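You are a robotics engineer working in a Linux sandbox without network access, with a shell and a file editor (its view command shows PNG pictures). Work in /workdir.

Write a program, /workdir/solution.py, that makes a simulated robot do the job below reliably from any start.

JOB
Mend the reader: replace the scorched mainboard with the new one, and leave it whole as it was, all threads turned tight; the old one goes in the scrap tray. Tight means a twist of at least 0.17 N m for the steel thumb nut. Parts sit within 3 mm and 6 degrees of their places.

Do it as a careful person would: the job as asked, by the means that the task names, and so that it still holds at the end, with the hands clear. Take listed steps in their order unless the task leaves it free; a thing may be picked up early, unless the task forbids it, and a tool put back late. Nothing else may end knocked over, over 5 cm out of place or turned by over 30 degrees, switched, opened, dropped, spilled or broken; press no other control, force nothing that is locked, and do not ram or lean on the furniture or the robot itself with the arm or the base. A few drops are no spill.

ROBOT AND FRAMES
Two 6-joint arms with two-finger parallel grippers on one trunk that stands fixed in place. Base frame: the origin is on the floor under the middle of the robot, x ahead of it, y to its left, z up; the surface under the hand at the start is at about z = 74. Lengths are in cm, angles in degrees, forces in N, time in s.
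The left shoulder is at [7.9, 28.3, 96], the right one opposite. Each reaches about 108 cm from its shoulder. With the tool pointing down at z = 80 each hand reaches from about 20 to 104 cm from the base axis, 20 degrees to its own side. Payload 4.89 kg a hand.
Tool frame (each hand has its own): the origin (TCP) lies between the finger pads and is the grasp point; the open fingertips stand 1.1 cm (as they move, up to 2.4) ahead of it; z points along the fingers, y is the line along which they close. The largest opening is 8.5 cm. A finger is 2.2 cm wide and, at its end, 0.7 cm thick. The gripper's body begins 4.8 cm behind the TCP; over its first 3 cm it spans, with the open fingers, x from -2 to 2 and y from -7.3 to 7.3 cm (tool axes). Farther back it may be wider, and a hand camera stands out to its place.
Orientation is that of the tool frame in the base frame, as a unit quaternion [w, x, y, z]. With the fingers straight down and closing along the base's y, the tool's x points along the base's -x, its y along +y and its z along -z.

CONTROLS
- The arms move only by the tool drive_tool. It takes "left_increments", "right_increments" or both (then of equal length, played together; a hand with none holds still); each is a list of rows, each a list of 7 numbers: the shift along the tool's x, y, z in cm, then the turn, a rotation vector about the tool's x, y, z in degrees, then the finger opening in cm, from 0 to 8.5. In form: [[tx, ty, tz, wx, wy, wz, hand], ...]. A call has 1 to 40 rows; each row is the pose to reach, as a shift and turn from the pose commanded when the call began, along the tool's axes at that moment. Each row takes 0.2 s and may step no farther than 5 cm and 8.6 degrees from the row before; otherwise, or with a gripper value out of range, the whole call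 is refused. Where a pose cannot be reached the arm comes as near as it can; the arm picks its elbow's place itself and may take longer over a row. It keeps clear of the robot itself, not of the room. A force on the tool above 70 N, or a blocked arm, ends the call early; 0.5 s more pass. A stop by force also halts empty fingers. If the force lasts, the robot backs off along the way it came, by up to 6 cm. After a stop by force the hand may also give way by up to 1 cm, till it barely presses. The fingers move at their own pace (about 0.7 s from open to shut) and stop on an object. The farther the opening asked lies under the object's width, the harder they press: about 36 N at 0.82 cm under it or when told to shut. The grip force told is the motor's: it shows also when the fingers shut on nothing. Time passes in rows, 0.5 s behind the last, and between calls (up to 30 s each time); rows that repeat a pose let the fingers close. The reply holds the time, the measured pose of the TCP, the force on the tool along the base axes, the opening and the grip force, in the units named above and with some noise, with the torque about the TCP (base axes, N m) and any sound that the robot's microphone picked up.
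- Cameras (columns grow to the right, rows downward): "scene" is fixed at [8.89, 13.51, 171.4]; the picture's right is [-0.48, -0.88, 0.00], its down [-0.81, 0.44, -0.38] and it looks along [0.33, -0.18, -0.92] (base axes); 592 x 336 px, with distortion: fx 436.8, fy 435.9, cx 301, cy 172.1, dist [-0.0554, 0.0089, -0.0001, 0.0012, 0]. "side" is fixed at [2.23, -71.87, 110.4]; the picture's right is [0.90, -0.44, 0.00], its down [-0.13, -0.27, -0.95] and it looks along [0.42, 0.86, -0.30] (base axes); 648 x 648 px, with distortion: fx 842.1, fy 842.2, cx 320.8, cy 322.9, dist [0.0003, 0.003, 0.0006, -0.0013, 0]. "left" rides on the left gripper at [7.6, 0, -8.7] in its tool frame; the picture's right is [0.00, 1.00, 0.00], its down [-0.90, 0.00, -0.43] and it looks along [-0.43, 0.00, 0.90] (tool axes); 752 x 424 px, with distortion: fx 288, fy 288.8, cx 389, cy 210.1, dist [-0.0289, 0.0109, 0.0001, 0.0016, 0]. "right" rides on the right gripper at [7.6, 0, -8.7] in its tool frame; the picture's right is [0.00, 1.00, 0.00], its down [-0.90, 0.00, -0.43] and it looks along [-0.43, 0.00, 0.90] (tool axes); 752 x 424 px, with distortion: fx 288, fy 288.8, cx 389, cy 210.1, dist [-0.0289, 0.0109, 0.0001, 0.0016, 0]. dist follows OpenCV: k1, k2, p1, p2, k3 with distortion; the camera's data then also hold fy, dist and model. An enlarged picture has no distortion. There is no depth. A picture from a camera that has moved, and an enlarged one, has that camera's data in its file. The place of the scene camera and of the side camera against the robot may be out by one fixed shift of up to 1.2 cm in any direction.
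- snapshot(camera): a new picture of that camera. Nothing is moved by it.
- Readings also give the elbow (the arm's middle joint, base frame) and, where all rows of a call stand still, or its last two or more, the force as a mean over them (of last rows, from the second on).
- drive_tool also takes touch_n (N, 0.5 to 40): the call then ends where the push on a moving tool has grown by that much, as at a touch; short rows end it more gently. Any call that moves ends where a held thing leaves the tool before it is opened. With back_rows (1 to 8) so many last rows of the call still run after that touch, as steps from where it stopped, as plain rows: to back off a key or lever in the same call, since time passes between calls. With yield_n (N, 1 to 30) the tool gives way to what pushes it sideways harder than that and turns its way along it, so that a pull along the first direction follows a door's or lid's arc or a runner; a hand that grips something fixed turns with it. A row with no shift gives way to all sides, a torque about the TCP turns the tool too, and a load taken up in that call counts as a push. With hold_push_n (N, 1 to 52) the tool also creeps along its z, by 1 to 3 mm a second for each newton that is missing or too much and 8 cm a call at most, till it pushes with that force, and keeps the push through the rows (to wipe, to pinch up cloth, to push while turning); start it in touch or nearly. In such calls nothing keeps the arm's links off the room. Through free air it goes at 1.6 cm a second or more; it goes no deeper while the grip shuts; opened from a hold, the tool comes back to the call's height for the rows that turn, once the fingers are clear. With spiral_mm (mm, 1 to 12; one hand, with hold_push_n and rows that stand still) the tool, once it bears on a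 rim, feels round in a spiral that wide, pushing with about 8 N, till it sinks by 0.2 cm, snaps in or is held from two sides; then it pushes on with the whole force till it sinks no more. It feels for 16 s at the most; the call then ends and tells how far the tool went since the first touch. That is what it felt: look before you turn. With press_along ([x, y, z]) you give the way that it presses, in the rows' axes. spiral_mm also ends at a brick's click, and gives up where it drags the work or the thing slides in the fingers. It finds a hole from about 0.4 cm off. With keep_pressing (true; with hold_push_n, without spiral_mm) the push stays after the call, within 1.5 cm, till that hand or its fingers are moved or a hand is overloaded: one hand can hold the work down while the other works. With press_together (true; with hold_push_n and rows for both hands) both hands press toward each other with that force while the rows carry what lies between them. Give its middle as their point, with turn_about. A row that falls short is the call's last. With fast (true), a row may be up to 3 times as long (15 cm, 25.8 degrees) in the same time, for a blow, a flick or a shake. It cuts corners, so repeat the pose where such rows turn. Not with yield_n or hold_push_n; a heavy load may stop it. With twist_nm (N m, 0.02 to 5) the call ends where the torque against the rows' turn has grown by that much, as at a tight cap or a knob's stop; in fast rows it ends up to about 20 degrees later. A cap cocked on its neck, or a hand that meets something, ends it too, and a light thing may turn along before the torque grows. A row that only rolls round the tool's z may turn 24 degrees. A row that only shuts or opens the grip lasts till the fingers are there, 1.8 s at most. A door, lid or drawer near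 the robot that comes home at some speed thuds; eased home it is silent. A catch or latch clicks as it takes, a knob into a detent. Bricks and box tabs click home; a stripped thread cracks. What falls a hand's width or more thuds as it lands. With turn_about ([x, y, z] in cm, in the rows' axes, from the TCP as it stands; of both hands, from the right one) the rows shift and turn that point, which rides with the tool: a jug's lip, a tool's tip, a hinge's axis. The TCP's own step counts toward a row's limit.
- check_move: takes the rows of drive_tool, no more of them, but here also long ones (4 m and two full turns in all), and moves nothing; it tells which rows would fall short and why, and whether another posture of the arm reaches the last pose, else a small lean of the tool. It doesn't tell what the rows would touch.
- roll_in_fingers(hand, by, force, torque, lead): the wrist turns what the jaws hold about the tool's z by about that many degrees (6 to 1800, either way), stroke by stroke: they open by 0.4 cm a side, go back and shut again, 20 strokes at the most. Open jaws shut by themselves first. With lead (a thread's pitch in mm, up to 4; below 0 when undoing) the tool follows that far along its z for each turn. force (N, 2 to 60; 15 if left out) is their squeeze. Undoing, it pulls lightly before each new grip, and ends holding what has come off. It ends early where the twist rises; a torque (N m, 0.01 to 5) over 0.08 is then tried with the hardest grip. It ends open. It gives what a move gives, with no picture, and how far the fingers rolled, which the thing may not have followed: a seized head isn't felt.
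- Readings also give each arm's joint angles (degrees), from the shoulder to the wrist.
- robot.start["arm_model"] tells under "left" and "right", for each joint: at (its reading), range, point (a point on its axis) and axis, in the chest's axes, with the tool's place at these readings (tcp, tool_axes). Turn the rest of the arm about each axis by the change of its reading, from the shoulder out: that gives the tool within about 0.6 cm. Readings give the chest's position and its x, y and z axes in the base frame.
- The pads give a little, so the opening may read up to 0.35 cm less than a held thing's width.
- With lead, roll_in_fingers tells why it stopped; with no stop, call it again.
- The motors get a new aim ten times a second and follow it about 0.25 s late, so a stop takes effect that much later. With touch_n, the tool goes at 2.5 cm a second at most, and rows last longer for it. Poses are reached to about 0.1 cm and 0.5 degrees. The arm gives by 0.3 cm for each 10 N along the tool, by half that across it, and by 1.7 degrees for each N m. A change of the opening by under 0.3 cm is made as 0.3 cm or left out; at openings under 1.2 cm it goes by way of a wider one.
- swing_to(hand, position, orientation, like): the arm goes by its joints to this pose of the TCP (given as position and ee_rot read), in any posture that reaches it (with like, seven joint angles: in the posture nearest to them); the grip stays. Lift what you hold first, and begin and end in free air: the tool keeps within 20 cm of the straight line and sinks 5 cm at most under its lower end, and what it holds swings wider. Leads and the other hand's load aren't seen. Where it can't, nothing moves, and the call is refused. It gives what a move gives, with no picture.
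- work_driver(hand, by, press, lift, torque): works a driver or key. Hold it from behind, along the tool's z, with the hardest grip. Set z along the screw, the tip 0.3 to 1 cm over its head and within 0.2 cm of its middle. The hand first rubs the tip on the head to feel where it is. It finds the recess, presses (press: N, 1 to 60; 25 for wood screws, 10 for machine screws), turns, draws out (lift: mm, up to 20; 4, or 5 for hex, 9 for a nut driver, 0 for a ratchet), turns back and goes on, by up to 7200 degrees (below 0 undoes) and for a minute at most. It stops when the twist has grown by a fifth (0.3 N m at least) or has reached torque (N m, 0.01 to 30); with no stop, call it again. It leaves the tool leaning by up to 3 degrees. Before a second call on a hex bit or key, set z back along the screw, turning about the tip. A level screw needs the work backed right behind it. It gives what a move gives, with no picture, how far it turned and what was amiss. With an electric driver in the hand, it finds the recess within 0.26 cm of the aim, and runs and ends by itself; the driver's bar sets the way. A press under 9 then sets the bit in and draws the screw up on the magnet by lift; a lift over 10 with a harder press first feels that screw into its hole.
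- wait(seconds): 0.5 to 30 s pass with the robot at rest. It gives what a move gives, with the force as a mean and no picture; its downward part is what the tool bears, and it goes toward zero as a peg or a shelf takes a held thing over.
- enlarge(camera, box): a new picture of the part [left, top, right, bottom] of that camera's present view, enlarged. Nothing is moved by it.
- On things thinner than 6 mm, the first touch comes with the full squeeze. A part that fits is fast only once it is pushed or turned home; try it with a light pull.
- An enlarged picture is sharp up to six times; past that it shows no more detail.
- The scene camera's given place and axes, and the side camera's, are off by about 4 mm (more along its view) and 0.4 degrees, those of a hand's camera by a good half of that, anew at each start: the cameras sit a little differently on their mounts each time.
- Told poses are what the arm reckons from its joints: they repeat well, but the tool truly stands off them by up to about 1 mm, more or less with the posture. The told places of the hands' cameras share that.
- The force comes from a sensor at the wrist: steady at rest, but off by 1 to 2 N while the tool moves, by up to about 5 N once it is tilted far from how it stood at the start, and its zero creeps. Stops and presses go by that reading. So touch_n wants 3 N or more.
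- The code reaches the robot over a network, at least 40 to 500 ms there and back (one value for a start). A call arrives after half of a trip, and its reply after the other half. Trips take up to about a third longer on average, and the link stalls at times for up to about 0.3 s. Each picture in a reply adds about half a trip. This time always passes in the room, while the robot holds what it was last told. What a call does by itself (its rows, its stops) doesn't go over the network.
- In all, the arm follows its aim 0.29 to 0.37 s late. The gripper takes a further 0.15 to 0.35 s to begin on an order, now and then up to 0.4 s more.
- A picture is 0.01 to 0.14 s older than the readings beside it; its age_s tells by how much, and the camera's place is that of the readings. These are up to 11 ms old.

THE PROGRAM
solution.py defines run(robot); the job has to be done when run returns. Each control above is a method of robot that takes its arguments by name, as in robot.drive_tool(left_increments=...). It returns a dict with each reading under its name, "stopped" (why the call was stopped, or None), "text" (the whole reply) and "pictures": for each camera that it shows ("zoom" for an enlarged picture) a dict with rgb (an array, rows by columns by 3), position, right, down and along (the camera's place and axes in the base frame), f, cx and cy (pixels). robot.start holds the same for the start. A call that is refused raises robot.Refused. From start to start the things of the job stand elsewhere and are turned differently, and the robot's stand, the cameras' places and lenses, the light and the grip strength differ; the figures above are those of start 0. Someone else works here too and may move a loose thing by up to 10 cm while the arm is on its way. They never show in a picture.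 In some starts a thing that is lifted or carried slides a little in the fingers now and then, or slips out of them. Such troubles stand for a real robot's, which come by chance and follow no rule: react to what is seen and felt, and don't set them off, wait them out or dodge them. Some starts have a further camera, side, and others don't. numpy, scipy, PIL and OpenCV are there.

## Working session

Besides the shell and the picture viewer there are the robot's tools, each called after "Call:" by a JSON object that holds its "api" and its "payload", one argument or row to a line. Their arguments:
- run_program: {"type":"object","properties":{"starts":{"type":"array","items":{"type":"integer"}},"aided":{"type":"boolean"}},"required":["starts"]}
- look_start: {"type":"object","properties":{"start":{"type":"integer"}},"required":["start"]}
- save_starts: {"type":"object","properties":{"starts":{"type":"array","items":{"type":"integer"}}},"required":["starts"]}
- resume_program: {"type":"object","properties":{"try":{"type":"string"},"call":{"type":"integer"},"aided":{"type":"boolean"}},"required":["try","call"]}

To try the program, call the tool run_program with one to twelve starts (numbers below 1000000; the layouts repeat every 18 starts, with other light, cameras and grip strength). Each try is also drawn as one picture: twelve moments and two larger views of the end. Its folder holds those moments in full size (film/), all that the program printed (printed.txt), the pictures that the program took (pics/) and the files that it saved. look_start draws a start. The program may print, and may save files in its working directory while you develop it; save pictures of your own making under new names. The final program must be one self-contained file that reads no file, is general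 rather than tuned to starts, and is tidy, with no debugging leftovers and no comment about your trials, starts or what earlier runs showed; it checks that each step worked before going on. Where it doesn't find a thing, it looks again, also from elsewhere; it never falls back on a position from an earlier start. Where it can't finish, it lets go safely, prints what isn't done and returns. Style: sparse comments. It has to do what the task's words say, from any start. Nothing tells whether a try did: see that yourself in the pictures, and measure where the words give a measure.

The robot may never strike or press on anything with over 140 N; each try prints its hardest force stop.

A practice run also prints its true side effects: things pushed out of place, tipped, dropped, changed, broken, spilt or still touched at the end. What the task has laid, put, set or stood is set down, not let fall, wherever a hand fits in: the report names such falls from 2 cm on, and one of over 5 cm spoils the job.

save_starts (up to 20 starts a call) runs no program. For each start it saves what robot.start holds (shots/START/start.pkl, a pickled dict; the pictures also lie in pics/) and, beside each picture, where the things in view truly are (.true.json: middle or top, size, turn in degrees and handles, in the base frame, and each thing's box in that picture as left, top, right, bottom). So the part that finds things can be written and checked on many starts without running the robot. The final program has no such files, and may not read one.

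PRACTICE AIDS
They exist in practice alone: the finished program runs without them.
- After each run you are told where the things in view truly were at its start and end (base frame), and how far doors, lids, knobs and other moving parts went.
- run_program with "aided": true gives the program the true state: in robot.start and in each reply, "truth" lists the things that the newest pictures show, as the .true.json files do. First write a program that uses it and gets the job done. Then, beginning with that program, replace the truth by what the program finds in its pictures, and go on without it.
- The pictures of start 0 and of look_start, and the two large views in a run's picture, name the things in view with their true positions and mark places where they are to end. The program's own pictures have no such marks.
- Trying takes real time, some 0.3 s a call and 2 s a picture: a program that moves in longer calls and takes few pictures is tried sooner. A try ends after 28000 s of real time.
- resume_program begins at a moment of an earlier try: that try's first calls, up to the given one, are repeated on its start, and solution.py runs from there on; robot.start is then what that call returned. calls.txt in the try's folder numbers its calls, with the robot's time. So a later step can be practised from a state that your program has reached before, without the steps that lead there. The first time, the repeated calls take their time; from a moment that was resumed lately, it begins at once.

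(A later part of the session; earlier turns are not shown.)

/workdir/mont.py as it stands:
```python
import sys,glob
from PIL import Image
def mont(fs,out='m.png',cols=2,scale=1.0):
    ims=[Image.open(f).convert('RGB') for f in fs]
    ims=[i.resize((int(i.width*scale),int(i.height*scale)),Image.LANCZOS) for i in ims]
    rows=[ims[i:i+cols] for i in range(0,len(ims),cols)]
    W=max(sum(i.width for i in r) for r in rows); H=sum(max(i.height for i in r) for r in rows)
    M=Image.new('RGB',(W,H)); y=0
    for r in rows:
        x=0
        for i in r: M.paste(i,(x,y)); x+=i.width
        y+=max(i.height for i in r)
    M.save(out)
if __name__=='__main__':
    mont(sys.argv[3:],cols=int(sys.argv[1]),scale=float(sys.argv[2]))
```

```bash
cd /workdir/dev; sed -n 285,326p p4_job.py; cat p2_parts.py
```

```text
        high = raised(tool, max(0.0, TABLE + 6.8 - pose[2, 3]))
        wrist_range = WRIST_RANGE - 10 - 60 * (1 + tool[2, 2])
        return (10 * max(0, arm.stretch(high) - REACH + 0.1) + 2 * max(0, 3 - min(arm.room(tool), arm.room(high)))
                + max(0, abs(arm.wrist_angle(tool)) - wrist_range))

    def best_goal(self, arm, part, hold, goals, start):
        """The least awkward of the goals for this hold, and its cost."""
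        if part.shape is NUT:
            goals = [goal @ frame(yaw=yaw) for goal in goals for yaw in range(0, 360, 30)]
        tools = [goal @ inverse(hold) for goal in goals]
        costs = [self.strain(arm, goal, tool) + abs(arm.wrist_angle(tool) - arm.wrist_angle(start)) / 200
                 + max(0.0, self.crowding(part, tool, part.grip.width) - 2 * SLACK) for goal, tool in zip(goals, tools)]
        return goals[int(np.argmin(costs))], min(costs)

    def choose(self, part, goals, arms):
        """The arm and the grasp that suit the part's place and one of its goals best."""
        options = []
        for grasp in part.grip.grasps(part):
            tip = grasp.tool @ frame(UP * 2)
            misses = sum(np.linalg.norm(miss[:3, 3] - tip[:3, 3]) < 0.8 and abs(miss[:3, 1] @ tip[:3, 1]) > 0.997
                         for miss in part.misses)
            cost = grasp.cost + 6 * misses + self.crowding(part, grasp.tool, grasp.width)
            options += [(cost + 2.5 * (arm.side != part.side) + self.strain(arm, grasp.pose, grasp.tool)
                         + abs(arm.wrist_angle(grasp.tool) - arm.wrist_angle(arm.pose)) / 300, arm, grasp) for arm in arms]
        best = np.inf, None, None
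        for cost, arm, grasp in sorted(options, key=lambda option: option[0]):
            if cost < best[0] and goals and not grasp.makeshift:
                cost += self.best_goal(arm, part, inverse(grasp.tool) @ grasp.pose, goals, grasp.tool)[1]
            if cost < best[0]:
                best = cost, arm, grasp
        return best[1:]

    def free_spot(self, part, yaw):
        arm = part.holder or self.choose(part, [], self.arms)[0]
        hold = arm.hold if part.holder else inverse(part.grip.holds[0][0])
        cells, room = self.bench.cells, self.bench.elbow_room(part, yaw)
        way = cells - self.housing.pose[:3, 3]
        merit = np.minimum(room, 9) - 0.1 * np.linalg.norm(way, axis=-1) - 2.5 * (way[..., 1] * arm.sign < 0)
        merit -= 0.6 * np.maximum(cells[..., 1] - WALL + 27, 0)
        merit -= 0.4 * np.maximum(np.linalg.norm(cells - arm.shoulder, axis=-1) - REACH - 3, 0)
        behind = apply(inverse(self.bench.leaflet), cells)[..., 1] > 4
        merit[(room < 2) | behind | (cells[..., 0] < 30) | (cells[..., 1] < -28)] = -np.inf
# ---------------------------------------------------------------- the parts (origin under the middle)

def within(hx, hy, cx=0.0, cy=0.0):
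    return lambda x, y: (abs(x - cx) <= hx) & (abs(y - cy) <= hy)


def band(hx, hy, width):
    return lambda x, y: within(hx + width, hy + width)(x, y) & ~within(hx, hy)(x, y)


def disc(inner, outer):
    return lambda x, y: (np.hypot(x, y) >= inner) & (np.hypot(x, y) <= outer)


def oval(hx, hy, centre, count=28):
    angles = (np.arange(count) + 0.5) * 2 * np.pi / count
    unit = np.stack([np.cos(angles), np.sin(angles)], 1)
    return np.sign(unit) * abs(unit) ** 0.71 * (hx, hy) + centre


def basin(hx, hy, wall, floor, rim):
    walls = [((-hx, hy - wall, 0), (hx, hy, rim)), ((-hx, -hy, 0), (hx, wall - hy, rim)),
             ((hx - wall, -hy, 0), (hx, hy, rim)), ((-hx, -hy, 0), (wall - hx, hy, rim))]
    return walls + [((-hx, -hy, 0), (hx, hy, floor))]


class Shape:
    """size: half length, half width and height; face: the height at which its colour patches lie;
    period: the turn after which it looks the same; screens: boxes of it that hide its own edges."""

    def __init__(self, size, face, edges=(), patches=(), period=180, grain=0.3, screens=(), boxes=None):
        self.size, self.face, self.edges, self.patches = size, face, edges, patches
        self.period, self.grain, self.screens = period, grain, screens
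        self.boxes = boxes or [((-size[0], -size[1], 0.0), size)]
        self.corners = np.array([(x, y, z) for x, y in rectangle(*size[:2]) for z in (0.0, face)])
        self.radius = float(np.hypot(*size[:2]))

    def distance(self, pose, points):
        """How far points lie outside the footprint, seen from above."""
        outside = abs(apply(inverse(levelled(pose, 0)), points)[..., :2]) - self.size[:2]
        return np.linalg.norm(np.maximum(outside, 0), axis=-1)


STUDS = (-6.1, 6.1)
STUD_TOP = 5.4
STUD_BOXES = [((x - 0.45, -0.45, 2.7), (x + 0.45, 0.45, STUD_TOP + 0.1)) for x in STUDS]

COVER = Shape(
    (7.5, 5.5, 3.6), 2.0,
    [Edge(rectangle(7.5, 5.5), 2.0, YELLOW, wall=2.0, spacing=0.4),
     Edge(rectangle(2.4, 2.6), 3.39, -YELLOW, wall=1.39)]
    + [ring(r + side * 0.083, 3.63, BRIGHT * side, reach=0.12) for r in (0.556, 1.155, 1.754) for side in (-1, 1)],
    [('yellow', 0.55, band(4.4, 3.4, 1.8)), ('yellow', -0.3, within(2, 2)), ('dark', 0.15, within(2, 2)),
     ('yellow', -0.4, band(7.7, 5.7, 1.2)), ('mat', 0.3, band(7.9, 5.9, 1.0))],
    180, 0.3, [((-2.3, -2.5, 2.0), (2.3, 2.5, 3.3))],
    [((-7.6, -5.6, -0.1), (7.6, 5.6, 2.0)), ((-2.4, -2.6, 2.0), (2.4, 2.6, 3.6))])

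HOUSING = Shape(
    (7.5, 5.5, STUD_TOP), 2.0,
    [Edge(rectangle(7.5, 5.5), 1.92, WARM, wall=None),
     Edge(rectangle(7.1, 5.1), 1.97, -BRIGHT, reach=0.3, spacing=0.5, trim=0.4)],
    [('grey', 0.55, band(6.0, 4.0, 1.3)), ('mat', -0.4, within(7.3, 5.3)), ('mat', 0.45, band(7.8, 5.8, 1.2))],
    180, 0.3, STUD_BOXES, STUD_BOXES + basin(7.5, 5.5, 0.5, 0.4, 2.0))

BAR = Shape(
    (6.9, 1.3, 0.8), 0.8,
    [Edge(rectangle(6.9, 1.3), 0.8, BRIGHT, wall=None, spacing=0.2)]
    + [ring(0.37, 0.8, -BRIGHT, (x, 0), 16, reach=0.3) for x in STUDS],
    [('white', 1.0, within(6.7, 1.1)), ('white', -0.8, band(7.1, 1.6, 1.0))],
    180, 0.2)

SPEAKER = (-2.71, -0.86)
BOARD = Shape(
    (4.2, 2.8, 1.05), 0.4,
    [Edge(side, 0.39, GREEN, closed=False, trim=0.0, spacing=0.15)
     for side in ([(3.9, 2.81), (0.6, 2.81)], [(4.21, -2.5), (4.21, 2.5)],
                  [(-3.7, -2.81), (3.9, -2.81)], [(-4.21, 0.7), (-4.21, -2.3)])]
    + [Edge(oval(0.835, 1.335, SPEAKER), 0.92, BRIGHT, trim=0.0, spacing=9.0, reach=0.9)],
    [('green', 0.6, lambda x, y: within(2.4, 2.6, 1.7)(x, y) & ~within(2.2, 1.9, 0.9)(x, y)),
     ('green', 0.15, within(0.6, 1.1, *SPEAKER)), ('green', -0.5, band(4.4, 3.0, 0.8)),
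     ('green', -0.15, within(1.4, 0.6, -2.7, 2.1)),
     ('dark', 0.3, lambda x, y: within(1.25, 1.8, *SPEAKER)(x, y) & ~within(0.85, 1.3, *SPEAKER)(x, y))],
    360, 0.2, [((-3.9, -2.5, 0.4), (-1.5, 0.8, 0.85)), ((-1.0, 1.45, 0.4), (0.2, 2.8, 1.05))])

NUT = Shape(
    (1.2, 1.2, 1.5), 1.5,
    [ring(1.2, 1.39, STEEL, count=48)],
    [('grey', 0.5, disc(0.45, 1.1)), ('steel', 0.5, disc(0.0, 1.1)), ('grey', -1.6, disc(1.6, 2.2)),
     ('hidden', -0.8, disc(1.6, 2.2))],
    1, 0.12)

TRAY = Shape(
    (8.0, 5.75, 2.6), 2.6,
    [Edge(rectangle(7.93, 5.68), 2.6, RED, wall=None, trim=1.2)],
    [('red', 1.0, band(5.5, 3.6, 1.9)), ('red', -0.8, band(8.3, 6.0, 1.2))],
    180, 0.3, boxes=basin(8.0, 5.75, 0.7, 0.4, 2.6))

REST = Shape((5.0, 1.8, 1.4), 1.4)


def is_scorched(view, pose):
    classes = view.classes_at(apply(pose, plane_grid((1.0, 0.0), (1.2, 1.2), 0.15, 0.4)))
    return classes['green'].sum() < 0.3 * classes['seen'].sum()


NUT_MIDDLE = frame(UP)
NUT_BODY = ((1.2, 0.5, 1.5, 0.7), (0.75, 0.0, 0.5, 0.0))
NUT_RESTS = {0: 1.0, 44: 1.2, 90: 1.2, 180: 0.5}  # the tilts at which it can lie, and the height of its middle


def nut_sketch(pose, eye, points):
    """A sketch of the nut along the rays to the points; steel that mirrors the table hardly shows."""
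    start = apply(inverse(pose), eye)
    ray = apply(inverse(pose), points) - start
    ray /= np.linalg.norm(ray, axis=-1, keepdims=True)
    sketch, nearest = np.zeros(points.shape[:-1]), np.inf
    flat = (ray[..., :2] ** 2).sum(-1) + 1e-9
    closest = -(ray[..., :2] @ start[:2]) / flat
    for radius, low, high, knurl in NUT_BODY:
        half = np.sqrt(np.maximum(closest ** 2 - (start[:2] @ start[:2] - radius ** 2) / flat, 0))
        ends = np.sort([(z - start[2]) / (ray[..., 2] + 1e-9) for z in (low, high)], 0)
        depth = np.maximum(closest - half, ends[0])
        hit = (depth < np.minimum(closest + half, ends[1])) & (depth < nearest)
        x, y, _ = np.moveaxis(start + depth[..., None] * ray, -1, 0)
        side = depth > ends[0]
        normal = np.where(side[..., None], np.stack([x, y, 0 * x], -1) / radius, UP)
        rise = (ray - 2 * (ray * normal).sum(-1, keepdims=True) * normal) @ pose[2, :3]
        tone = np.where(side, 2 + knurl * np.sin(20 * np.arctan2(y, x)), 0.8 * radius) * np.interp(rise, [-0.3, 0.1], [0.1, 1])
        sketch = np.where(hit, np.where(np.hypot(x, y) < 0.36, -1, tone), sketch)
        nearest = np.where(hit, depth, nearest)
    return sketch


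def edge_field(image, faint):
    """The direction of edges as a doubled angle, of about unit length where they are not faint."""
    gx, gy = np.gradient(cv2.GaussianBlur(np.float32(image), (0, 0), 1.0), axis=(0, 1))
    field = np.atleast_3d((gx + 1j * gy) ** 2).mean(-1)
    field /= abs(field) + faint ** 2
    return np.float32([field.real, field.imag])


def shows_collar(view, pose):
    angles = np.radians(np.arange(0, 360, 10))
    spokes = np.stack([np.cos(angles), np.sin(angles), 0 * angles], 1)[:, None] * np.arange(0.55, 0.95, 0.02)[:, None]
    pixels = view.project(apply(pose, spokes + UP * NUT.face)).astype(np.float32)
    light = cv2.remap(cv2.GaussianBlur(view.rgb.mean(-1), (0, 0), 1.0), pixels[..., 0], pixels[..., 1], cv2.INTER_LINEAR)
    return np.median(abs(light[:, 6:] + light[:, :-6] - 2 * light[:, 3:-3]).max(1)) > 0.14 * light.mean()


def fallen_nut(views, foot):
    """The pose of a nut that lies anyhow near this point of its support, or None."""
    step, centre = 0.06, foot + UP
    grid, window = (plane_grid(centre[:2], half * step, step, centre[2]) for half in (70, 30))
    fields = [edge_field(view.colours_at(grid), 2.0) * view.sees(grid) for view in views]
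    found = {}
    for fall, height in NUT_RESTS.items():
        for yaw in range(0, 360 if fall % 180 else 1, 10):
            pose = frame(foot + UP * height, rot=turn(UP * yaw) @ turn([0, fall, 0])) @ inverse(NUT_MIDDLE)
            score = 0
            for view, field in zip(views, fields):
                model = edge_field(nut_sketch(pose, view.eye, window), 0.07)
                score += sum(cv2.filter2D(a, -1, b, borderType=cv2.BORDER_CONSTANT) for a, b in zip(field, model))
                score -= 0.35 * np.hypot(*model).sum()
            at = np.unravel_index(score.argmax(), score.shape)
            found[fall, yaw] = score[at] * step / len(views), shifted(pose, grid[at] - centre)
    fall, yaw = max(found, key=lambda key: found[key][0])
    if found[fall, yaw][0] < -1.0:
        return None
    if fall % 180 == 0:
        fall = 180 * shows_collar(views[-1], found[0, 0][1])
    return found[fall, yaw][1]


def standing_nut(view, guess):
    for reach in (0.3, 0.9, 1.5):
        pose, share = refine([view], NUT, guess, LEVEL, reach)
        if share > 0.6:
            return frame(pose[:3, 3], heading(guess))
    return None


# The leaflet leans on a stand; its origin is the middle of its foot, y points to the back.
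SHEET = frame(rot=turn([63.0, 0, 0]))
SHEET_HALF, SHEET_HIGH, STAND_DEEP = 21.0, 29.7, 19.5


def find_leaflet(views, table):
    """The pose at which paper lies inside the sheet's outline, within the table's, and the mat just outside it."""
    across, upward = np.linspace(-20, 20, 21), np.linspace(1.5, 20, 10)

    def border(margin):
        return [(u, -margin, 0) for u in across] + [(s * (SHEET_HALF + margin), v, 0) for s in (-1, 1) for v in upward]

    inside, outside = border(-0.7) + border(-2.5), border(0.7) + border(2.5)
    drawings = [(u, v, 0) for u in across for v in (3, 6, 9)]
    layers = []
    for view in views:
        classes = colour_classes(cv2.GaussianBlur(view.rgb, (0, 0), 1.0))
        hull = cv2.convexHull(view.project(table[view.sees(table)]).astype(np.int32))
        on_table = cv2.fillConvexPoly(np.zeros_like(classes['mat']), hull, 1)
        paper = np.minimum(classes['grey'] + classes['yellow'] + classes['dark'], 1)
        layers.append((view, paper * on_table, classes['mat'], classes['yellow'] * on_table))

    def match(places, yaw, view, paper, mat, yellow):
        inner, outer, drawn = (np.float32(view.project(places + apply(frame(yaw=yaw) @ SHEET, points)))
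                               for points in (inside, outside, drawings))
        paper, bare, mat, yellow = (cv2.remap(layer, pixels[..., 0], pixels[..., 1], cv2.INTER_LINEAR)
                                    for layer, pixels in ((paper, inner), (mat, inner), (mat, outer), (yellow, drawn)))
        return (paper * (0.3 + mat) - bare).mean(1) + yellow.mean(1)

    def best_of(centre, half, step, yaws):
        places = plane_grid(centre, half, step, TABLE).reshape(-1, 1, 3)
        scores = np.array([sum(match(places, yaw, *layer) for layer in layers) for yaw in yaws])
        i, j = np.unravel_index(scores.argmax(), scores.shape)
        return frame(places[j, 0], yaws[i])

    pose = best_of((78, 0), (42, 42), 2.0, np.arange(-150, -29, 6.0))
    return best_of(pose[:2, 3], 3.0, 0.3, heading(pose) + np.arange(-6, 6.1, 1.0))


def leaflet_distance(leaflet, points):
    local = apply(inverse(leaflet), points)
    before = apply(inverse(SHEET), local)[:, 2]
    outside = np.stack([abs(local[:, 0]) - SHEET_HALF, before, local[:, 1] - STAND_DEEP], 1)
    above = local[:, 2] - SHEET_HIGH * SHEET[2, 1]
    return np.maximum(np.linalg.norm(np.maximum(outside, 0), axis=1) + np.minimum(outside.max(1), 0), above)


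# ---------------------------------------------------------------- the bench

class Bench:
    """What is known to lie on the table, and where the table is bare."""

    def __init__(self, things):
        self.things, self.leaflet = things, None
        self.cells = plane_grid((78, 4), (54, 56), 1.0, TABLE)
        self.free = np.zeros(self.cells.shape[:2], bool)
        self.outline = None

    def others(self, part=None):
        return [thing for thing in self.things if thing is not part and thing.pose is not None and not thing.holder]

    def ground(self, points, part, margin=0.0):
        """The height of whatever lies under each point, the part itself left out."""
        height = np.full(points.shape[:-1], TABLE)
        for other in self.others(part):
            local = apply(inverse(levelled(other.pose, 0)), points)[..., :2]
            for low, high in other.shape.boxes:
                over = ((local + margin > low[:2]) & (local - margin < high[:2])).all(-1)
                height = np.where(over, np.maximum(height, other.pose[2, 3] + high[2]), height)
        return height

    def clear_height(self):
        """The height at which a hand passes over everything; a part gone astray may lie on top of others."""
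        tops = [TABLE + 11.0 if thing.astray else thing.pose[2, 3] + thing.shape.size[2] for thing in self.others()]
        return max(tops + [TABLE + STUD_TOP]) + 0.7

    def screens(self, part=None):
        """What may hide a thing: the leaflet and, for a given part, all the others."""
        sheet = (-SHEET_HALF - 1, -1, -1), (SHEET_HALF + 1, SHEET_HIGH + 1, 0.1)
        others = [(other.pose, other.shape.boxes) for other in self.others(part)] if part else []
        return others + ([] if self.leaflet is None else [(self.leaflet @ SHEET, [sheet])])

    def note_free_table(self, view):
        classes = view.classes_at(self.cells)
        seen = cv2.erode(classes['seen'], np.ones((3, 3), np.uint8)) > 0
        self.free = np.where(seen, classes['mat'] > 0.5, self.free)

    def lay_out(self, views):
        """Find the table's outline and the leaflet on it."""
        for view in views:
            self.note_free_table(view)
        solid = cv2.morphologyEx(self.free.astype(np.uint8), cv2.MORPH_OPEN, np.ones((5, 5), np.uint8))
        if not solid.any():
            raise Trouble('the table was not seen')
        self.outline = cv2.convexHull(self.cells[solid > 0][:, :2].astype(np.float32))
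        self.leaflet = find_leaflet(views, self.cells[np.outer(solid.any(1), solid.any(0))])

    def inland(self, point):
        """How far a point lies inside the table's edge."""
        return cv2.pointPolygonTest(self.outline, (float(point[0]), float(point[1])), True)

    def could_bear(self, part, pose):
        under = apply(pose, plane_grid((0, 0), part.shape.size[:2], 0.6, 0.0))
        return (self.inland(pose[:3, 3]) > -3 and leaflet_distance(self.leaflet, [pose[:3, 3]])[0] > 1.5
                and self.ground(under, part).max() > pose[2, 3] - 1.2)

    def elbow_room(self, part, yaw):
        """For each cell of the table, the room round the part if it lay there."""
        edge = cv2.distanceTransform(np.pad(self.free, 1).astype(np.uint8), cv2.DIST_L2, 5)[1:-1, 1:-1]
        inland = np.reshape([self.inland(cell) for cell in self.cells.reshape(-1, 3)], edge.shape)
        room = np.where(edge < 3, 0, np.minimum(edge + 5, inland + 1))
        for other in self.others(part):
            room = np.minimum(room, other.shape.distance(other.pose, self.cells))
            if other.spot is not None:
                room = np.minimum(room, other.shape.distance(other.spot, self.cells))
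        around = plane_grid((0, 0), int(part.shape.radius) + 1, 1.0, 0)
        footprint = part.shape.distance(frame(yaw=yaw), around) < 0.5
        return cv2.erode(room.astype(np.float32), footprint.astype(np.uint8))
```

```bash
cd /workdir/dev; cat p0_head.py p3_arm.py
```

```text
"""Replace the scorched mainboard of the reader. Lengths in cm, angles in degrees."""
from collections import namedtuple
from functools import partial
from itertools import product

import cv2
import numpy as np
from scipy.ndimage import gaussian_filter1d, map_coordinates
from scipy.optimize import least_squares
from scipy.spatial.transform import Rotation

UP = np.array([0.0, 0.0, 1.0])
TABLE = 74.0


class Trouble(Exception):
    """Something went amiss, and the step is to be tried anew."""


class Failure(Exception):
    """A step could not be done."""


# ---------------------------------------------------------------- poses

def frame(at=(0, 0, 0), yaw=0.0, rot=None):
    pose = np.eye(4)
    pose[:3, :3] = turn(UP * yaw) if rot is None else rot
    pose[:3, 3] = at
    return pose


def turn(vector):
    return Rotation.from_rotvec(vector, degrees=True).as_matrix()


def rotvec(rot):
    return Rotation.from_matrix(rot).as_rotvec(degrees=True)


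def apply(pose, points):
    return np.asarray(points, float) @ pose[:3, :3].T + pose[:3, 3]


def inverse(pose):
    return np.linalg.inv(pose)


def shifted(pose, by):
    return frame(pose[:3, 3] + by, rot=pose[:3, :3])


def raised(pose, by):
    return shifted(pose, UP * by)


def nudged(pose, change):
    return pose @ frame(change[:3], rot=turn(change[3:6]))


def heading(pose):
    return float(np.degrees(np.arctan2(pose[1, 0], pose[0, 0])))


def tilt(pose):
    return float(np.degrees(np.arccos(np.clip(pose[2, 2], -1, 1))))


def wrap(angle):
    return (angle + 180.0) % 360.0 - 180.0


def levelled(pose, z):
    return frame([*pose[:2, 3], z], heading(pose))


def both_ways(pose):
    return [pose, pose @ frame(yaw=180)]


def apart(a, b):
    return float(np.linalg.norm(a[:2, 3] - b[:2, 3]))




# ---------------------------------------------------------------- the arms

DOWN = np.diag([-1.0, 1.0, -1.0])
CAMERA = frame((7.6, 0, -8.7), rot=turn([0, -25.5, 0]) @ turn(UP * 90))
UPPER_ARM, FOREARM, WRIST_LINK, WRIST_OFFSET, HAND_LENGTH = 42.5, 39.2, 10.0, 13.4, 24.2
REACH = 81.2
WRIST_RANGE = 165.0
FENCE, WALL = -51.0, 58.0
RESTS = (40.0, 40.0, 102.0), (42.0, -27.0, 102.0)
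GIVE = 0.038  # cm for each newton along the tool


def fingertip(gap):
    """How far the fingertips stand ahead of the TCP."""
    return float(np.interp(gap, [2.4, 4, 5.6, 7, 8.5], [2.42, 2.28, 2.01, 1.67, 1.15]))


def hand_boxes(gap):
    end, half = fingertip(gap), gap / 2
    boxes = [((-3.8, -4.5, -20), (3.8, 4.5, -5.9))]
    for x, inner, outer, back, front in ((1.25, half - 0.05, half + 1.6, end - 4, end + 0.08),
                                         (2.0, half + 0.1, half + 2.8, -6, end - 3.6),
                                         (2.0, half / 2 + 0.3, 7.5, -7, end - 5.2)):
        boxes += [((-x, inner, back), (x, outer, front)), ((-x, -outer, back), (x, -inner, front))]
    return boxes


def hand_points(width, opening):
    """Points of the hand that could meet something as it comes down open and shuts to the width."""
    end, half = fingertip(opening), opening / 2
    fingers = [(gap / 2 + y, fingertip(gap)) for gap in (width, opening) for y in (0, 0.7)] + [(half + 1.4, end - 2)]
    points = [(x, y, z) for y, z in fingers for x in np.linspace(-1.1, 1.1, 4)]
    points += [(x, y, z) for y, z in ((half + 1, end - 3.6), (half + 2.8, end - 3.6), (7.3, end - 5.6)) for x in (-2, 0, 2)]
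    points += [(x, y, z) for x, z in ((3.8, -5.9), (-3.8, -5.9), (-4.2, -13), (7.9, -6.8), (10.2, -7.7)) for y in (0, 3)]
    return np.vstack([points, np.multiply(points, [1, -1, 1])])


def pointing_down(yaw, lean=0.0):
    return turn(UP * yaw) @ DOWN @ turn([0, lean, 0])


def tool_yaw(pose):
    return float(np.degrees(np.arctan2(-pose[0, 1], pose[1, 1])))


class Arm:
    def __init__(self, robot, side, bench):
        self.robot, self.side, self.bench = robot, side, bench
        self.sign = 1 if side == 'left' else -1
        self.shoulder = np.array([6.0, 42.0 * self.sign, 96.0])
        self.rest_at, self.other_at = RESTS[::self.sign]
        picture = robot.start['pictures'][side]
        self.gain = white_balance(picture['rgb'])
        self.lens = View(picture, self.gain)
        self.mount, self.calibrated = np.zeros(6), False
        self.load, self.hold = None, None
        self.read(robot.start)
        self.opening = self.free_opening = min(self.gap, 8.5)

    def read(self, reply):
        w, x, y, z = reply[self.side + '_ee_rot']
        self.pose = frame(reply[self.side + '_position'], rot=Rotation.from_quat([x, y, z, w]).as_matrix())
        self.gap = reply[self.side + '_finger_gap']
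        self.squeeze = reply[self.side + '_grasp_force']
        self.push, self.twist = reply[self.side + '_force'][2], reply[self.side + '_torque'][2]

    def links(self, pose):
        """The bearing of the arm's plane, the wrist's middle and the forearm's end."""
        wrist = pose[:3, 3] - HAND_LENGTH * pose[:3, 2]
        x, y, _ = wrist - self.shoulder
        bearing = np.arctan2(y, x) + self.sign * np.arcsin(min(WRIST_OFFSET / np.hypot(x, y), 1))
        normal = np.array([-np.sin(bearing), np.cos(bearing), 0])
        link = np.cross(pose[:3, 2], normal)
        end = wrist - WRIST_LINK * link / np.linalg.norm(link) + self.sign * WRIST_OFFSET * normal
        return float(np.degrees(bearing)), wrist, end

    def stretch(self, pose):
        return float(np.linalg.norm(self.links(pose)[2] - self.shoulder))

    def wrist_angle(self, pose):
        return wrap(tool_yaw(pose) - self.links(pose)[0])

    def with_wrist_at(self, pose, angle):
        return frame(pose[:3, 3], rot=turn(UP * (angle - self.wrist_angle(pose))) @ pose[:3, :3])

    def pulled_in(self, pose):
        inward = (self.shoulder - pose[:3, 3]) * [1, 1, 0]
        while self.stretch(pose) > REACH:
            pose = shifted(pose, 0.3 * inward / np.linalg.norm(inward))
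        return pose

    def room(self, pose):
        """The least gap between the arm, with its load, and the leaflet, the fence, the wall or the resting hand."""
        _, wrist, end = self.links(pose)
        balls = np.array([(0, -4.5, 0.5, 1.3), (0, 4.5, 0.5, 1.3), (0, -5.1, -4.5, 2.2), (0, 5.1, -4.5, 2.2),
                          (0, 0, -7, 4.2), (0, 0, -13, 4.2), (0, 0, -19, 4.2), (7.9, 0, -10, 3.2)])
        points = [apply(pose, balls[:, :3]), [wrist, (wrist + end) / 2, end, end + 0.15 * (self.shoulder - end)]]
        if self.load:
            points.append(apply(pose @ self.hold, self.load.shape.corners))
        points = np.vstack(points)
        radii = np.concatenate([balls[:, 3], [5.5, 5.5, 4.5, 4.5], np.zeros(len(points) - len(balls) - 4)])
        hand = np.linalg.norm(np.minimum(points - self.other_at, [np.inf, np.inf, 0]), axis=1) - 9
        gaps = np.min([leaflet_distance(self.bench.leaflet, points), points[:, 1] - FENCE, WALL - points[:, 1], hand], 0)
        return float((gaps - radii).min())

    def lifted(self, pose):
        """The pose, raised till fingers and load pass over all that lies on the table."""
        points = [(x, y, 2.42) for x in (-1.1, 1.1) for y in (-3, 3)]
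        if self.load:
            points += list(apply(self.hold, self.load.shape.corners))
        return raised(pose, max(0.0, self.bench.clear_height() - apply(pose, points)[:, 2].min()))

    def grips(self, least, most):
        return self.squeeze > 5 and least - 0.45 < self.gap < most + 0.45

    def let_go(self):
        part, self.load = self.load, None
        part.pose, part.holder = self.pose @ self.hold, None

    def drive(self, rows, **options):
        """Play the rows; tell whether a touch or twist that was asked for ended them."""
        try:
            reply = self.robot.drive_tool(**{self.side + '_increments': rows}, **options)
        except self.robot.Refused as refusal:
            raise Trouble(f'a move was refused: {refusal}')
        self.read(reply)
        if self.load and self.squeeze < 5:
            part = self.load
            self.let_go()
            part.pose, part.astray = levelled(part.pose, self.bench.ground(part.pose[:3, 3], part)), True
            raise Trouble(f'the {part.name} slipped from the fingers')
        if reply['stopped'] and not options:
            raise Trouble(f'the {self.side} arm was stopped')
        if 'hold_push_n' in options and self.push > 2:
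            self.follow([raised(self.pose, GIVE * self.push)])
        return bool(reply['stopped'])

    def follow(self, poses, **options):
        while poses:
            rows = []
            for pose in poses[:40]:
                step = inverse(self.pose) @ pose
                turned = rotvec(step[:3, :3])
                if np.linalg.norm(turned) > 165:
                    break
                rows.append([*step[:3, 3].tolist(), *turned.tolist(), self.opening])
            if self.drive(rows, **options):
                return True
            poses = poses[len(rows):]
            if poses and np.linalg.norm(poses[0][:3, 3] - self.pose[:3, 3]) > 4.9:
                raise Trouble(f'the {self.side} arm fell short')
        return False

    def course(self, start, goal, step=None):
        """Poses along a straight line, rolling the way the wrist allows; eased unless a step is given."""
        roll = self.wrist_angle(goal) - self.wrist_angle(start) + self.links(goal)[0] - self.links(start)[0]
        lean = rotvec(turn(-UP * roll) @ goal[:3, :3] @ start[:3, :3].T)
        shift = goal[:3, 3] - start[:3, 3]
        rows = max(np.linalg.norm(shift) / (step or 2.7), (abs(roll) + np.linalg.norm(lean)) / 5.2)
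        times = np.linspace(0, 1, int(np.ceil(rows)) + 2)[1:]
        if step is None:
            times = times * times * (3 - 2 * times)
        return [frame(start[:3, 3] + t * shift, rot=turn(UP * roll * t) @ turn(lean * t) @ start[:3, :3]) for t in times]

    def route(self, goal):
        """A path that rises clear and ends at the goal or over it, round the front of the leaflet if need be."""
        start, goal = self.lifted(self.pose), self.pulled_in(self.lifted(goal))
        wanted = min(3.0, self.room(start), self.room(goal)) - 0.2
        best, best_room = None, min(0.0, self.room(self.pose)) - 0.5
        for before in (None, 5, 9, 13, 17):
            stops = [self.pose, self.pulled_in(start), goal]
            if before:
                leaflet = self.bench.leaflet
                backs = [max(0, before + (inverse(leaflet) @ pose)[1, 3]) for pose in stops[1:]]
                stops[2:2] = [self.pulled_in(shifted(pose, -back * leaflet[:3, 1])) for pose, back in zip(stops[1:], backs)]
            path = [pose for a, b in zip(stops, stops[1:]) if not np.allclose(a, b) for pose in self.course(a, b)] + [goal]
            room = min(self.room(pose) for pose in path)
            if room > best_room:
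                best, best_room = path, room
            if room >= wanted:
                break
        return best

    def travel(self, goal):
        path = self.route(goal)
        if path is None:
            raise Trouble(f'the {self.side} arm has no free way')
        self.follow(path)
        if np.linalg.norm(path[-1][:3, 3] - self.pose[:3, 3]) > 1.0:
            raise Trouble(f'the {self.side} arm fell short')

    def align(self, goal):
        for _ in range(2):
            error = inverse(self.pose) @ goal
            if np.linalg.norm(error[:3, 3]) < 0.05 and np.linalg.norm(rotvec(error[:3, :3])) < 0.3:
                break
            self.follow(self.course(self.pose, goal, 0.6))

    def feel(self, goal, step, force):
        """Go slowly toward the goal; tell whether something was met."""
        return self.follow(self.course(self.pose, goal, step), touch_n=force)

    def press_options(self, force):
        return {'hold_push_n': force, 'press_along': (-UP @ self.pose[:3, :3]).tolist()}

    def set_fingers(self, opening):
        self.opening = opening
        self.drive([[0, 0, 0, 0, 0, 0, opening]])

    def roll(self, angle, step, advance=0.0, **options):
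        """Turn about the tool's axis, clockwise from above, going ahead by the advance."""
        count = min(40, max(1, int(np.ceil(abs(angle) / step))))
        rows = [[0, 0, advance * k / count, 0, 0, angle * k / count, self.opening] for k in range(1, count + 1)]
        return self.drive(rows, **options)

    def rest(self):
        pose = frame(self.rest_at, rot=DOWN)
        if not self.load and np.linalg.norm(self.pose[:3, 3] - self.rest_at) > 2:
            self.travel(pose)

    def viewpoint(self, shape, pose, rot):
        """A tool pose from which a part is seen whole, clear of the fingers and the load."""
        middle = apply(pose, UP * shape.face)
        tool = frame(middle + UP * (0 if self.load else 8), rot=rot)
        tool = self.lifted(tool)
        camera = tool @ CAMERA
        ray = camera[:3, :3] @ [0, -0.64, 1]
        near = camera[:3, 3] + ray * (middle[2] - camera[2, 3]) / ray[2]
        ahead = np.cross(rot[:, 1], -UP)
        extent = max(5.4, ((apply(pose, shape.corners) - middle) @ ahead).max())
        return shifted(tool, middle + extent * ahead - near)

    def go_and_see(self, shape, pose, rot):
        """Go where the part is seen well; a load stays over the table if it can."""
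        options = []
        for back, yaw in product((0, 3, 7), (0, 25, -25, 60, -60, 90, -90, 135, -135, 180)):
            ideal = self.viewpoint(shape, pose, turn(UP * yaw) @ rot)
            tool = self.pulled_in(shifted(ideal, -back * self.bench.leaflet[:3, 1]))
            if self.room(tool) > 1.5 and abs(self.wrist_angle(tool)) < WRIST_RANGE:
                off_table = self.load is not None and self.bench.inland(tool[:3, 3]) < 5
                options.append((abs(yaw) / 180 + apart(tool, ideal) / 3 + 3 * off_table, tool))
        for _, tool in sorted(options, key=lambda option: option[0]):
            if self.route(tool):
                self.travel(tool)
                return True
        return False

    def look(self, points=None, at_load=False):
        """A picture of the hand's camera, enlarged about the points if there are any."""
        if points is None:
            picture = self.robot.snapshot(camera=self.side)['pictures'][self.side]
            self.gain = white_balance(picture['rgb'], self.gain)
        else:
            size = self.lens.size
            pixels = np.clip(self.lens.project(points, self.pose @ CAMERA), 0, size)
            low, high = pixels.min(0) - 22, pixels.max(0) + 22
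            half = size * np.clip(((high - low) / size).max(), 0.22, 0.98) / 2
            middle = np.clip((low + high) / 2, half, size - half)
            box = [int(v) for v in (*(middle - half), *(middle + half))]
            picture = self.robot.enlarge(camera=self.side, box=box)['pictures']['zoom']
        view = View(picture, self.gain, self.mount)
        view.tool = view.told @ inverse(CAMERA)
        view.screens = [(view.tool, hand_boxes(self.gap)), *self.bench.screens()]
        if self.load and not at_load:
            view.screens.append((view.tool @ self.hold, self.load.shape.boxes))
        return view
```

```bash
cd /workdir/runs/021_start72; grep -v "refine\|choose" log.txt | cut -c1-175 | awk -F'[][ ]+' '$2>=228 && $2<=275'; ls | grep "v02[3-9]\|k02[3-9]"
```

```text
[ 228  523.9]    -> cover (39.61 14.56 76.00 y63.5 t0.0) from (39.53 14.62 76.00 y63.5 t0.0) 
[ 229  525.4] ===== 9 screw the first thumb nut tight
[ 229  525.4] fasten first thumb nut
[ 229  525.4] fit first thumb nut
[ 229  525.4]    -> left  [48.   31.   76.92] w3 t0 width 2.38 cost 0.0 crowd 0.0 sink 0.00 stretch 31.7 room 9.5
[ 229  525.4] find left first thumb nut 
[ 230  528.3]     l 10  [52.13 31.48 83.47] w3 t0.1 gap 3.43 0.0 F [0.6, -0.4, 0.5] T [0.06, 0.06, -0.02]  
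[ 230  528.3] measure left first thumb nut  
[ 231  528.3]    -> first thumb nut (47.98 31.00 74.00 y6.0 t0.0) from (48.00 31.00 74.00 y6.0 t0.0) 
[ 231  528.3] pick left first thumb nut 
[ 231  528.3] pick left first thumb nut 
[ 231  528.3] reach_round left first thumb nut 
[ 231  528.3]    -> left  [47.98 31.   76.92] w3 t0 width 2.38 cost 0.0 crowd 0.0 sink 0.00 stretch 31.7 room 9.5
[ 232  530.3]     l 4  [48.02 31.04 82.74] w2 t0.2 gap 3.43 0.1 F [1.3, 0.3, 0.3] T [-0.04, 0.16, -0.02]  
[ 233  533.1]     l 10 {'touch_n': 5} [47.97 30.96 78.66] w3 t0.5 gap 3.43 0.2 F [0.3, 0.2, 0.3] T [-0.03, 0.03, -0.01]  
[ 233  533.1] measure left first thumb nut 
[ 234  533.1]    -> first thumb nut (47.97 31.02 74.00 y6.0 t0.0) from (47.98 31.00 74.00 y6.0 t0.0) 
[ 235  534.6]     l 2  [48.01 31.03 78.75] w3 t0.2 gap 3.43 0.0 F [0.8, -0.2, 0.3] T [0.02, 0.09, -0.01]  
[ 236  535.9]     l 2  [47.91 31.09 78.77] w2 t0.1 gap 3.43 0.1 F [0.8, 0.2, 0.4] T [-0.04, 0.1, 0.0]  
[ 237  538.5]     l 9 {'touch_n': 5} [48.   30.99 76.86] w3 t0.4 gap 3.43 0.0 F [0.3, 0.0, 0.4] T [-0.01, 0.02, -0.01]  
[ 238  540.5]     l 1  [47.98 30.99 76.86] w3 t0.4 gap 2.4 28.5 F [0.4, 0.6, 0.6] T [-0.08, 0.03, 0.0]  
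[ 239  544.6]     l 17 {'touch_n': 7} [47.98 30.96 83.16] w3 t0.4 gap 1.49 0.0 F [0.5, 0.0, -0.2] T [-0.02, 0.06, -0.01] stopped in row 17 (left hand): the held thing left the
[ 239  544.6] TROUBLE in pick the first thumb nut slipped from the fingers
[ 239  544.6] TROUBLE in pick the first thumb nut slipped from the fingers
[ 239  544.6] withdraw
[ 240  546.0]     l 1  [47.97 30.96 83.16] w3 t0.4 gap 3.48 0.1 F [0.5, 0.1, -0.1] T [-0.02, 0.05, -0.01]  
[ 241  547.6]     l 4  [47.95 30.96 88.1 ] w3 t0.4 gap 3.48 0.0 F [0.9, 0.2, -0.5] T [-0.04, 0.11, -0.01]  
[ 242  548.6]     r 1  [ 41.89 -27.03 101.84] w-3 t0.2 gap 6.79 0.1 F [0.0, 0.0, 0.4] T [0.02, -0.02, 0.01]  
[ 242  548.6]    -> left  [47.97 30.99 76.92] w3 t0 width 2.38 cost 0.0 crowd 0.0 sink 0.00 stretch 31.7 room 9.5
[ 242  548.6] find left first thumb nut 
[ 243  550.7]     l 6  [52.81 31.5  88.1 ] w2 t0.2 gap 3.48 0.1 F [-0.1, 0.0, 0.1] T [-0.02, -0.02, -0.01]  
[ 243  550.7] measure left first thumb nut  
[ 244  550.7]    -> first thumb nut None from (47.97 30.99 74.00 y6.0 t0.0) anyhow
[ 245  550.7]       search 14 74.0 (51.97 23.83 74.00 y0.0 t0.0) 0.99 (46.45 22.03 74.00 y0.0 t0.0) 0.76 (57.97 32.71 74.00 y0.0 t0.0) 0.45
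[ 245  550.7]       search 14 76.0 (51.37 24.55 76.00 y0.0 t0.0) 0.99 (46.33 22.99 76.00 y0.0 t0.0) 0.59 (57.01 32.59 76.00 y0.0 t0.0) 0.27
[ 245  550.7]       search 14 78.0 (50.65 25.27 78.00 y0.0 t0.0) 0.86 (45.97 23.35 78.00 y0.0 t0.0) 0.45 (46.81 24.19 78.00 y0.0 t0.0) 0.27
[ 246  554.6]     l 8  [56.8  24.31 88.15] w11 t0.3 gap 3.48 0.1 F [0.7, 0.7, 0.1] T [-0.11, 0.1, -0.01]  
[ 246  554.6] measure left first thumb nut  
[ 247  554.6]    -> first thumb nut None from (51.97 23.83 74.00 y6.0 t0.0) anyhow
[ 248  556.6]     l 3  [56.03 25.06 88.12] w10 t0.3 gap 3.48 0.0 F [0.7, 0.1, -0.2] T [-0.01, 0.07, 0.0]  
[ 248  556.6] measure left first thumb nut  
[ 250  563.1]     l 24  [51.34 19.28 88.14] w-83 t0.2 gap 3.48 0.1 F [0.8, 0.3, -0.1] T [-0.05, 0.11, -0.01]  
[ 251  563.1]    -> first thumb nut None from (51.37 24.55 76.00 y6.0 t0.0) anyhow
[ 252  569.4]     l 22  [51.28 22.52 88.15] w14 t0.5 gap 3.48 0.1 F [0.7, -0.4, 0.2] T [0.05, 0.07, -0.01]  
[ 252  569.4] measure left first thumb nut  
[ 254  575.2]     l 22  [45.86 16.67 88.16] w-78 t0.3 gap 3.48 0.1 F [0.8, 0.3, 0.0] T [-0.05, 0.11, -0.01]  
[ 255  575.2]    -> first thumb nut (46.21 21.49 75.50 y180.0 t180.0) from (46.45 22.03 74.00 y6.0 t0.0) anyhow
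[ 255  575.2] pick left first thumb nut 
[ 255  575.2] pick left first thumb nut 
[ 255  575.2] reach_round left first thumb nut 
[ 255  575.2]    -> left MAKESHIFT [46.77 22.05 76.47] w-135 t22 width 2.38 cost -0.4 crowd 35.3 sink 3.45 stretch 38.0 room 4.6
[ 256  579.9]     l 15  [46.81 21.99 88.29] w-135 t21.9 gap 3.48 0.1 F [1.0, 0.1, 0.8] T [-0.01, 0.07, -0.06]  
[ 257  584.3]     l 18 {'touch_n': 5} [46.82 22.   81.03] w-135 t21.9 gap 3.48 0.1 F [0.9, 1.0, 1.5] T [-0.1, 0.03, 0.0]  
[ 258  585.5]     l 2  [46.7  22.1  81.53] w-135 t22.4 gap 3.48 0.0 F [1.0, 1.0, 0.7] T [-0.13, 0.08, -0.03]  
[ 259  586.7]     l 2  [46.82 22.1  81.52] w-135 t21.9 gap 3.48 0.0 F [1.1, 0.8, 1.2] T [-0.08, 0.07, -0.03]  
[ 260  589.3]     l 20 {'touch_n': 5} [46.82 22.03 79.77] w-135 t21.9 gap 3.48 0.1 F [1.4, 0.8, 1.3] T [-0.08, 0.09, -0.04] stopped in row 10 (left hand): the force on the too
[ 260  589.3] TROUBLE in reach_round the fingers met something on the way to the first thumb nut
[ 260  589.3] TROUBLE in pick the fingers met something on the way to the first thumb nut
[ 260  589.3] TROUBLE in pick the fingers met something on the way to the first thumb nut
[ 260  589.3] withdraw
[ 261  591.4]     l 6  [46.72 22.04 88.39] w-135 t21.9 gap 3.48 0.0 F [1.2, 1.1, 0.3] T [-0.16, 0.11, -0.03]  
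[ 262  592.4]     r 1  [ 41.89 -27.03 101.84] w-3 t0.2 gap 6.79 0.1 F [0.1, 0.3, 0.2] T [-0.03, -0.01, 0.01]  
[ 262  592.4]    -> left MAKESHIFT [46.21 22.28 76.47] w-94 t22 width 2.38 cost -0.4 crowd 36.3 sink 3.63 stretch 29.6 room 8.8
[ 262  592.4] find left first thumb nut 
[ 263  596.2]     l 15  [46.21 16.6  88.14] w-74 t0.4 gap 3.48 0.1 F [0.4, 0.2, -0.1] T [-0.03, 0.04, -0.01]  
[ 263  596.2] measure left first thumb nut  
[ 265  602.4]     l 22  [50.99 22.32 88.07] w17 t0.2 gap 3.48 0.2 F [0.4, -0.1, 0.0] T [0.0, 0.05, -0.01]  
[ 266  602.4]    -> first thumb nut (46.21 21.49 75.50 y180.0 t180.0) from (46.21 21.49 73.50 y0.0 t0.0) anyhow
[ 266  602.4] pick left first thumb nut 
[ 266  602.4] pick left first thumb nut 
[ 266  602.4] reach_round left first thumb nut 
[ 266  602.4]    -> left MAKESHIFT [46.21 22.29 76.47] w-94 t22 width 2.38 cost -0.4 crowd 36.3 sink 3.63 stretch 29.6 room 8.8
[ 267  609.7]     l 28  [46.21 22.31 88.39] w-94 t21.6 gap 3.48 0.0 F [1.3, 0.4, 0.9] T [0.0, 0.15, -0.1]  
[ 268  614.1]     l 18 {'touch_n': 5} [46.2  22.26 80.96] w-94 t22.1 gap 3.48 0.0 F [1.3, 0.5, 1.1] T [-0.02, 0.14, -0.08]  
[ 269  615.3]     l 2  [46.2  22.26 81.47] w-94 t22.0 gap 3.48 0.1 F [1.0, 0.6, 0.7] T [-0.05, 0.12, -0.08]  
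[ 270  616.5]     l 2  [46.18 22.27 81.57] w-94 t22.1 gap 3.48 0.2 F [1.5, 0.8, 0.7] T [-0.08, 0.17, -0.11]  
[ 271  619.1]     l 20 {'touch_n': 5} [46.25 22.31 79.88] w-94 t22.1 gap 3.48 0.0 F [1.7, 1.2, 1.4] T [-0.06, 0.17, -0.09] stopped in row 10 (left hand): the force on the tool
[ 271  619.1] TROUBLE in reach_round the fingers met something on the way to the first thumb nut
[ 271  619.1] TROUBLE in pick the fingers met something on the way to the first thumb nut
[ 271  619.1] TROUBLE in pick the fingers met something on the way to the first thumb nut
[ 271  619.1] withdraw
[ 272  621.1]     l 6  [46.2  22.29 88.38] w-94 t22.1 gap 3.48 0.0 F [1.1, 0.6, 0.6] T [-0.06, 0.12, -0.09]  
[ 273  622.1]     r 1  [ 41.89 -27.03 101.84] w-3 t0.2 gap 6.79 0.0 F [-0.3, -0.1, 0.0] T [0.01, -0.05, 0.0]  
[ 273  622.1]    -> left MAKESHIFT [45.65 22.05 76.47] w-45 t22 width 2.38 cost -0.4 crowd 39.7 sink 4.27 stretch 23.7 room 9.5
[ 273  622.1] find left first thumb nut 
[ 274  626.0]     l 15  [49.75 18.   88.09] w-32 t0.1 gap 3.48 0.0 F [0.5, 0.5, 0.3] T [-0.08, 0.06, -0.01]  
[ 274  626.0] measure left first thumb nut  
k0231_nut.pkl
k0234_nut.pkl
k0244_nutA.pkl
k0247_nutA.pkl
k0251_nutA.pkl
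k0255_nutA.pkl
k0266_nutA.pkl
k0277_nutA.pkl
k0288_nutA.pkl
k0299_nutA.pkl
v0231_nut.jpg
v0234_nut.jpg
v0244_nutA_none.jpg
v0247_nutA_none.jpg
v0251_nutA_none.jpg
v0255_nutA.jpg
v0266_nutA.jpg
v0277_nutA.jpg
v0288_nutA.jpg
v0299_nutA.jpg
```

```bash
cd /workdir/runs/021_start72; cat printed.txt | tail -30; ls film; cd /workdir; python mont.py 2 0.6 runs/021_start72/v0244_nutA_none.jpg runs/021_start72/v0247_nutA_none.jpg runs/021_start72/v0251_nutA_none.jpg runs/021_start72/v0255_nutA.jpg; ls runs/021_start72/pics | tail -20; ls runs/021_start72 | grep -v "^[kv]"
```

```text
step 0 find the parts call 0 clock 0.0
step 1 take off the first thumb nut call 7 clock 15.4
step 2 take off the second thumb nut call 52 clock 139.5
step 3 take off the cover call 91 clock 245.9
step 4 take off the clamp bar call 109 clock 284.6
step 5 put the scorched board in the scrap tray call 129 clock 320.0
step 6 fit the new board call 159 clock 385.2
step 7 fit the clamp bar call 182 clock 429.2
step 8 fit the cover call 210 clock 485.4
step 9 screw the first thumb nut tight call 229 clock 525.4
Trying again: the first thumb nut slipped from the fingers.
Trying again: the fingers met something on the way to the first thumb nut.
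Trying again: the fingers met something on the way to the first thumb nut.
Trying again: the fingers met something on the way to the first thumb nut.
Trying again: the fingers met something on the way to the first thumb nut.
Trying again: the fingers met something on the way to the first thumb nut.
Trying again: the fingers met something on the way to the first thumb nut.
Trying again: the fingers met something on the way to the first thumb nut.
Trying again: the fingers met something on the way to the first thumb nut.
Stopped, as the fingers met something on the way to the first thumb nut. Not done: screw the first thumb nut tight; screw the second thumb nut tight.
calls 353 clock 839.5 cpu 32
00_0s.png
01_15s.png
02_59s.png
03_96s.png
04_147s.png
05_192s.png
06_271s.png
07_342s.png
08_471s.png
09_584s.png
10_767s.png
11_840s.png
342_zoom.json
342_zoom.png
344_zoom.json
344_zoom.png
353_zoom.json
353_zoom.png
355_zoom.json
355_zoom.png
365_zoom.json
365_zoom.png
367_zoom.json
367_zoom.png
377_zoom.json
377_zoom.png
379_zoom.json
379_zoom.png
388_zoom.json
388_zoom.png
391_zoom.json
391_zoom.png
calls.txt
film
film.png
free.png
log.txt
pics
printed.txt
solution.py
state1.pkl
state2.pkl
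state3.pkl
state4.pkl
state5.pkl
state6.pkl
state7.pkl
state8.pkl
state9.pkl
```

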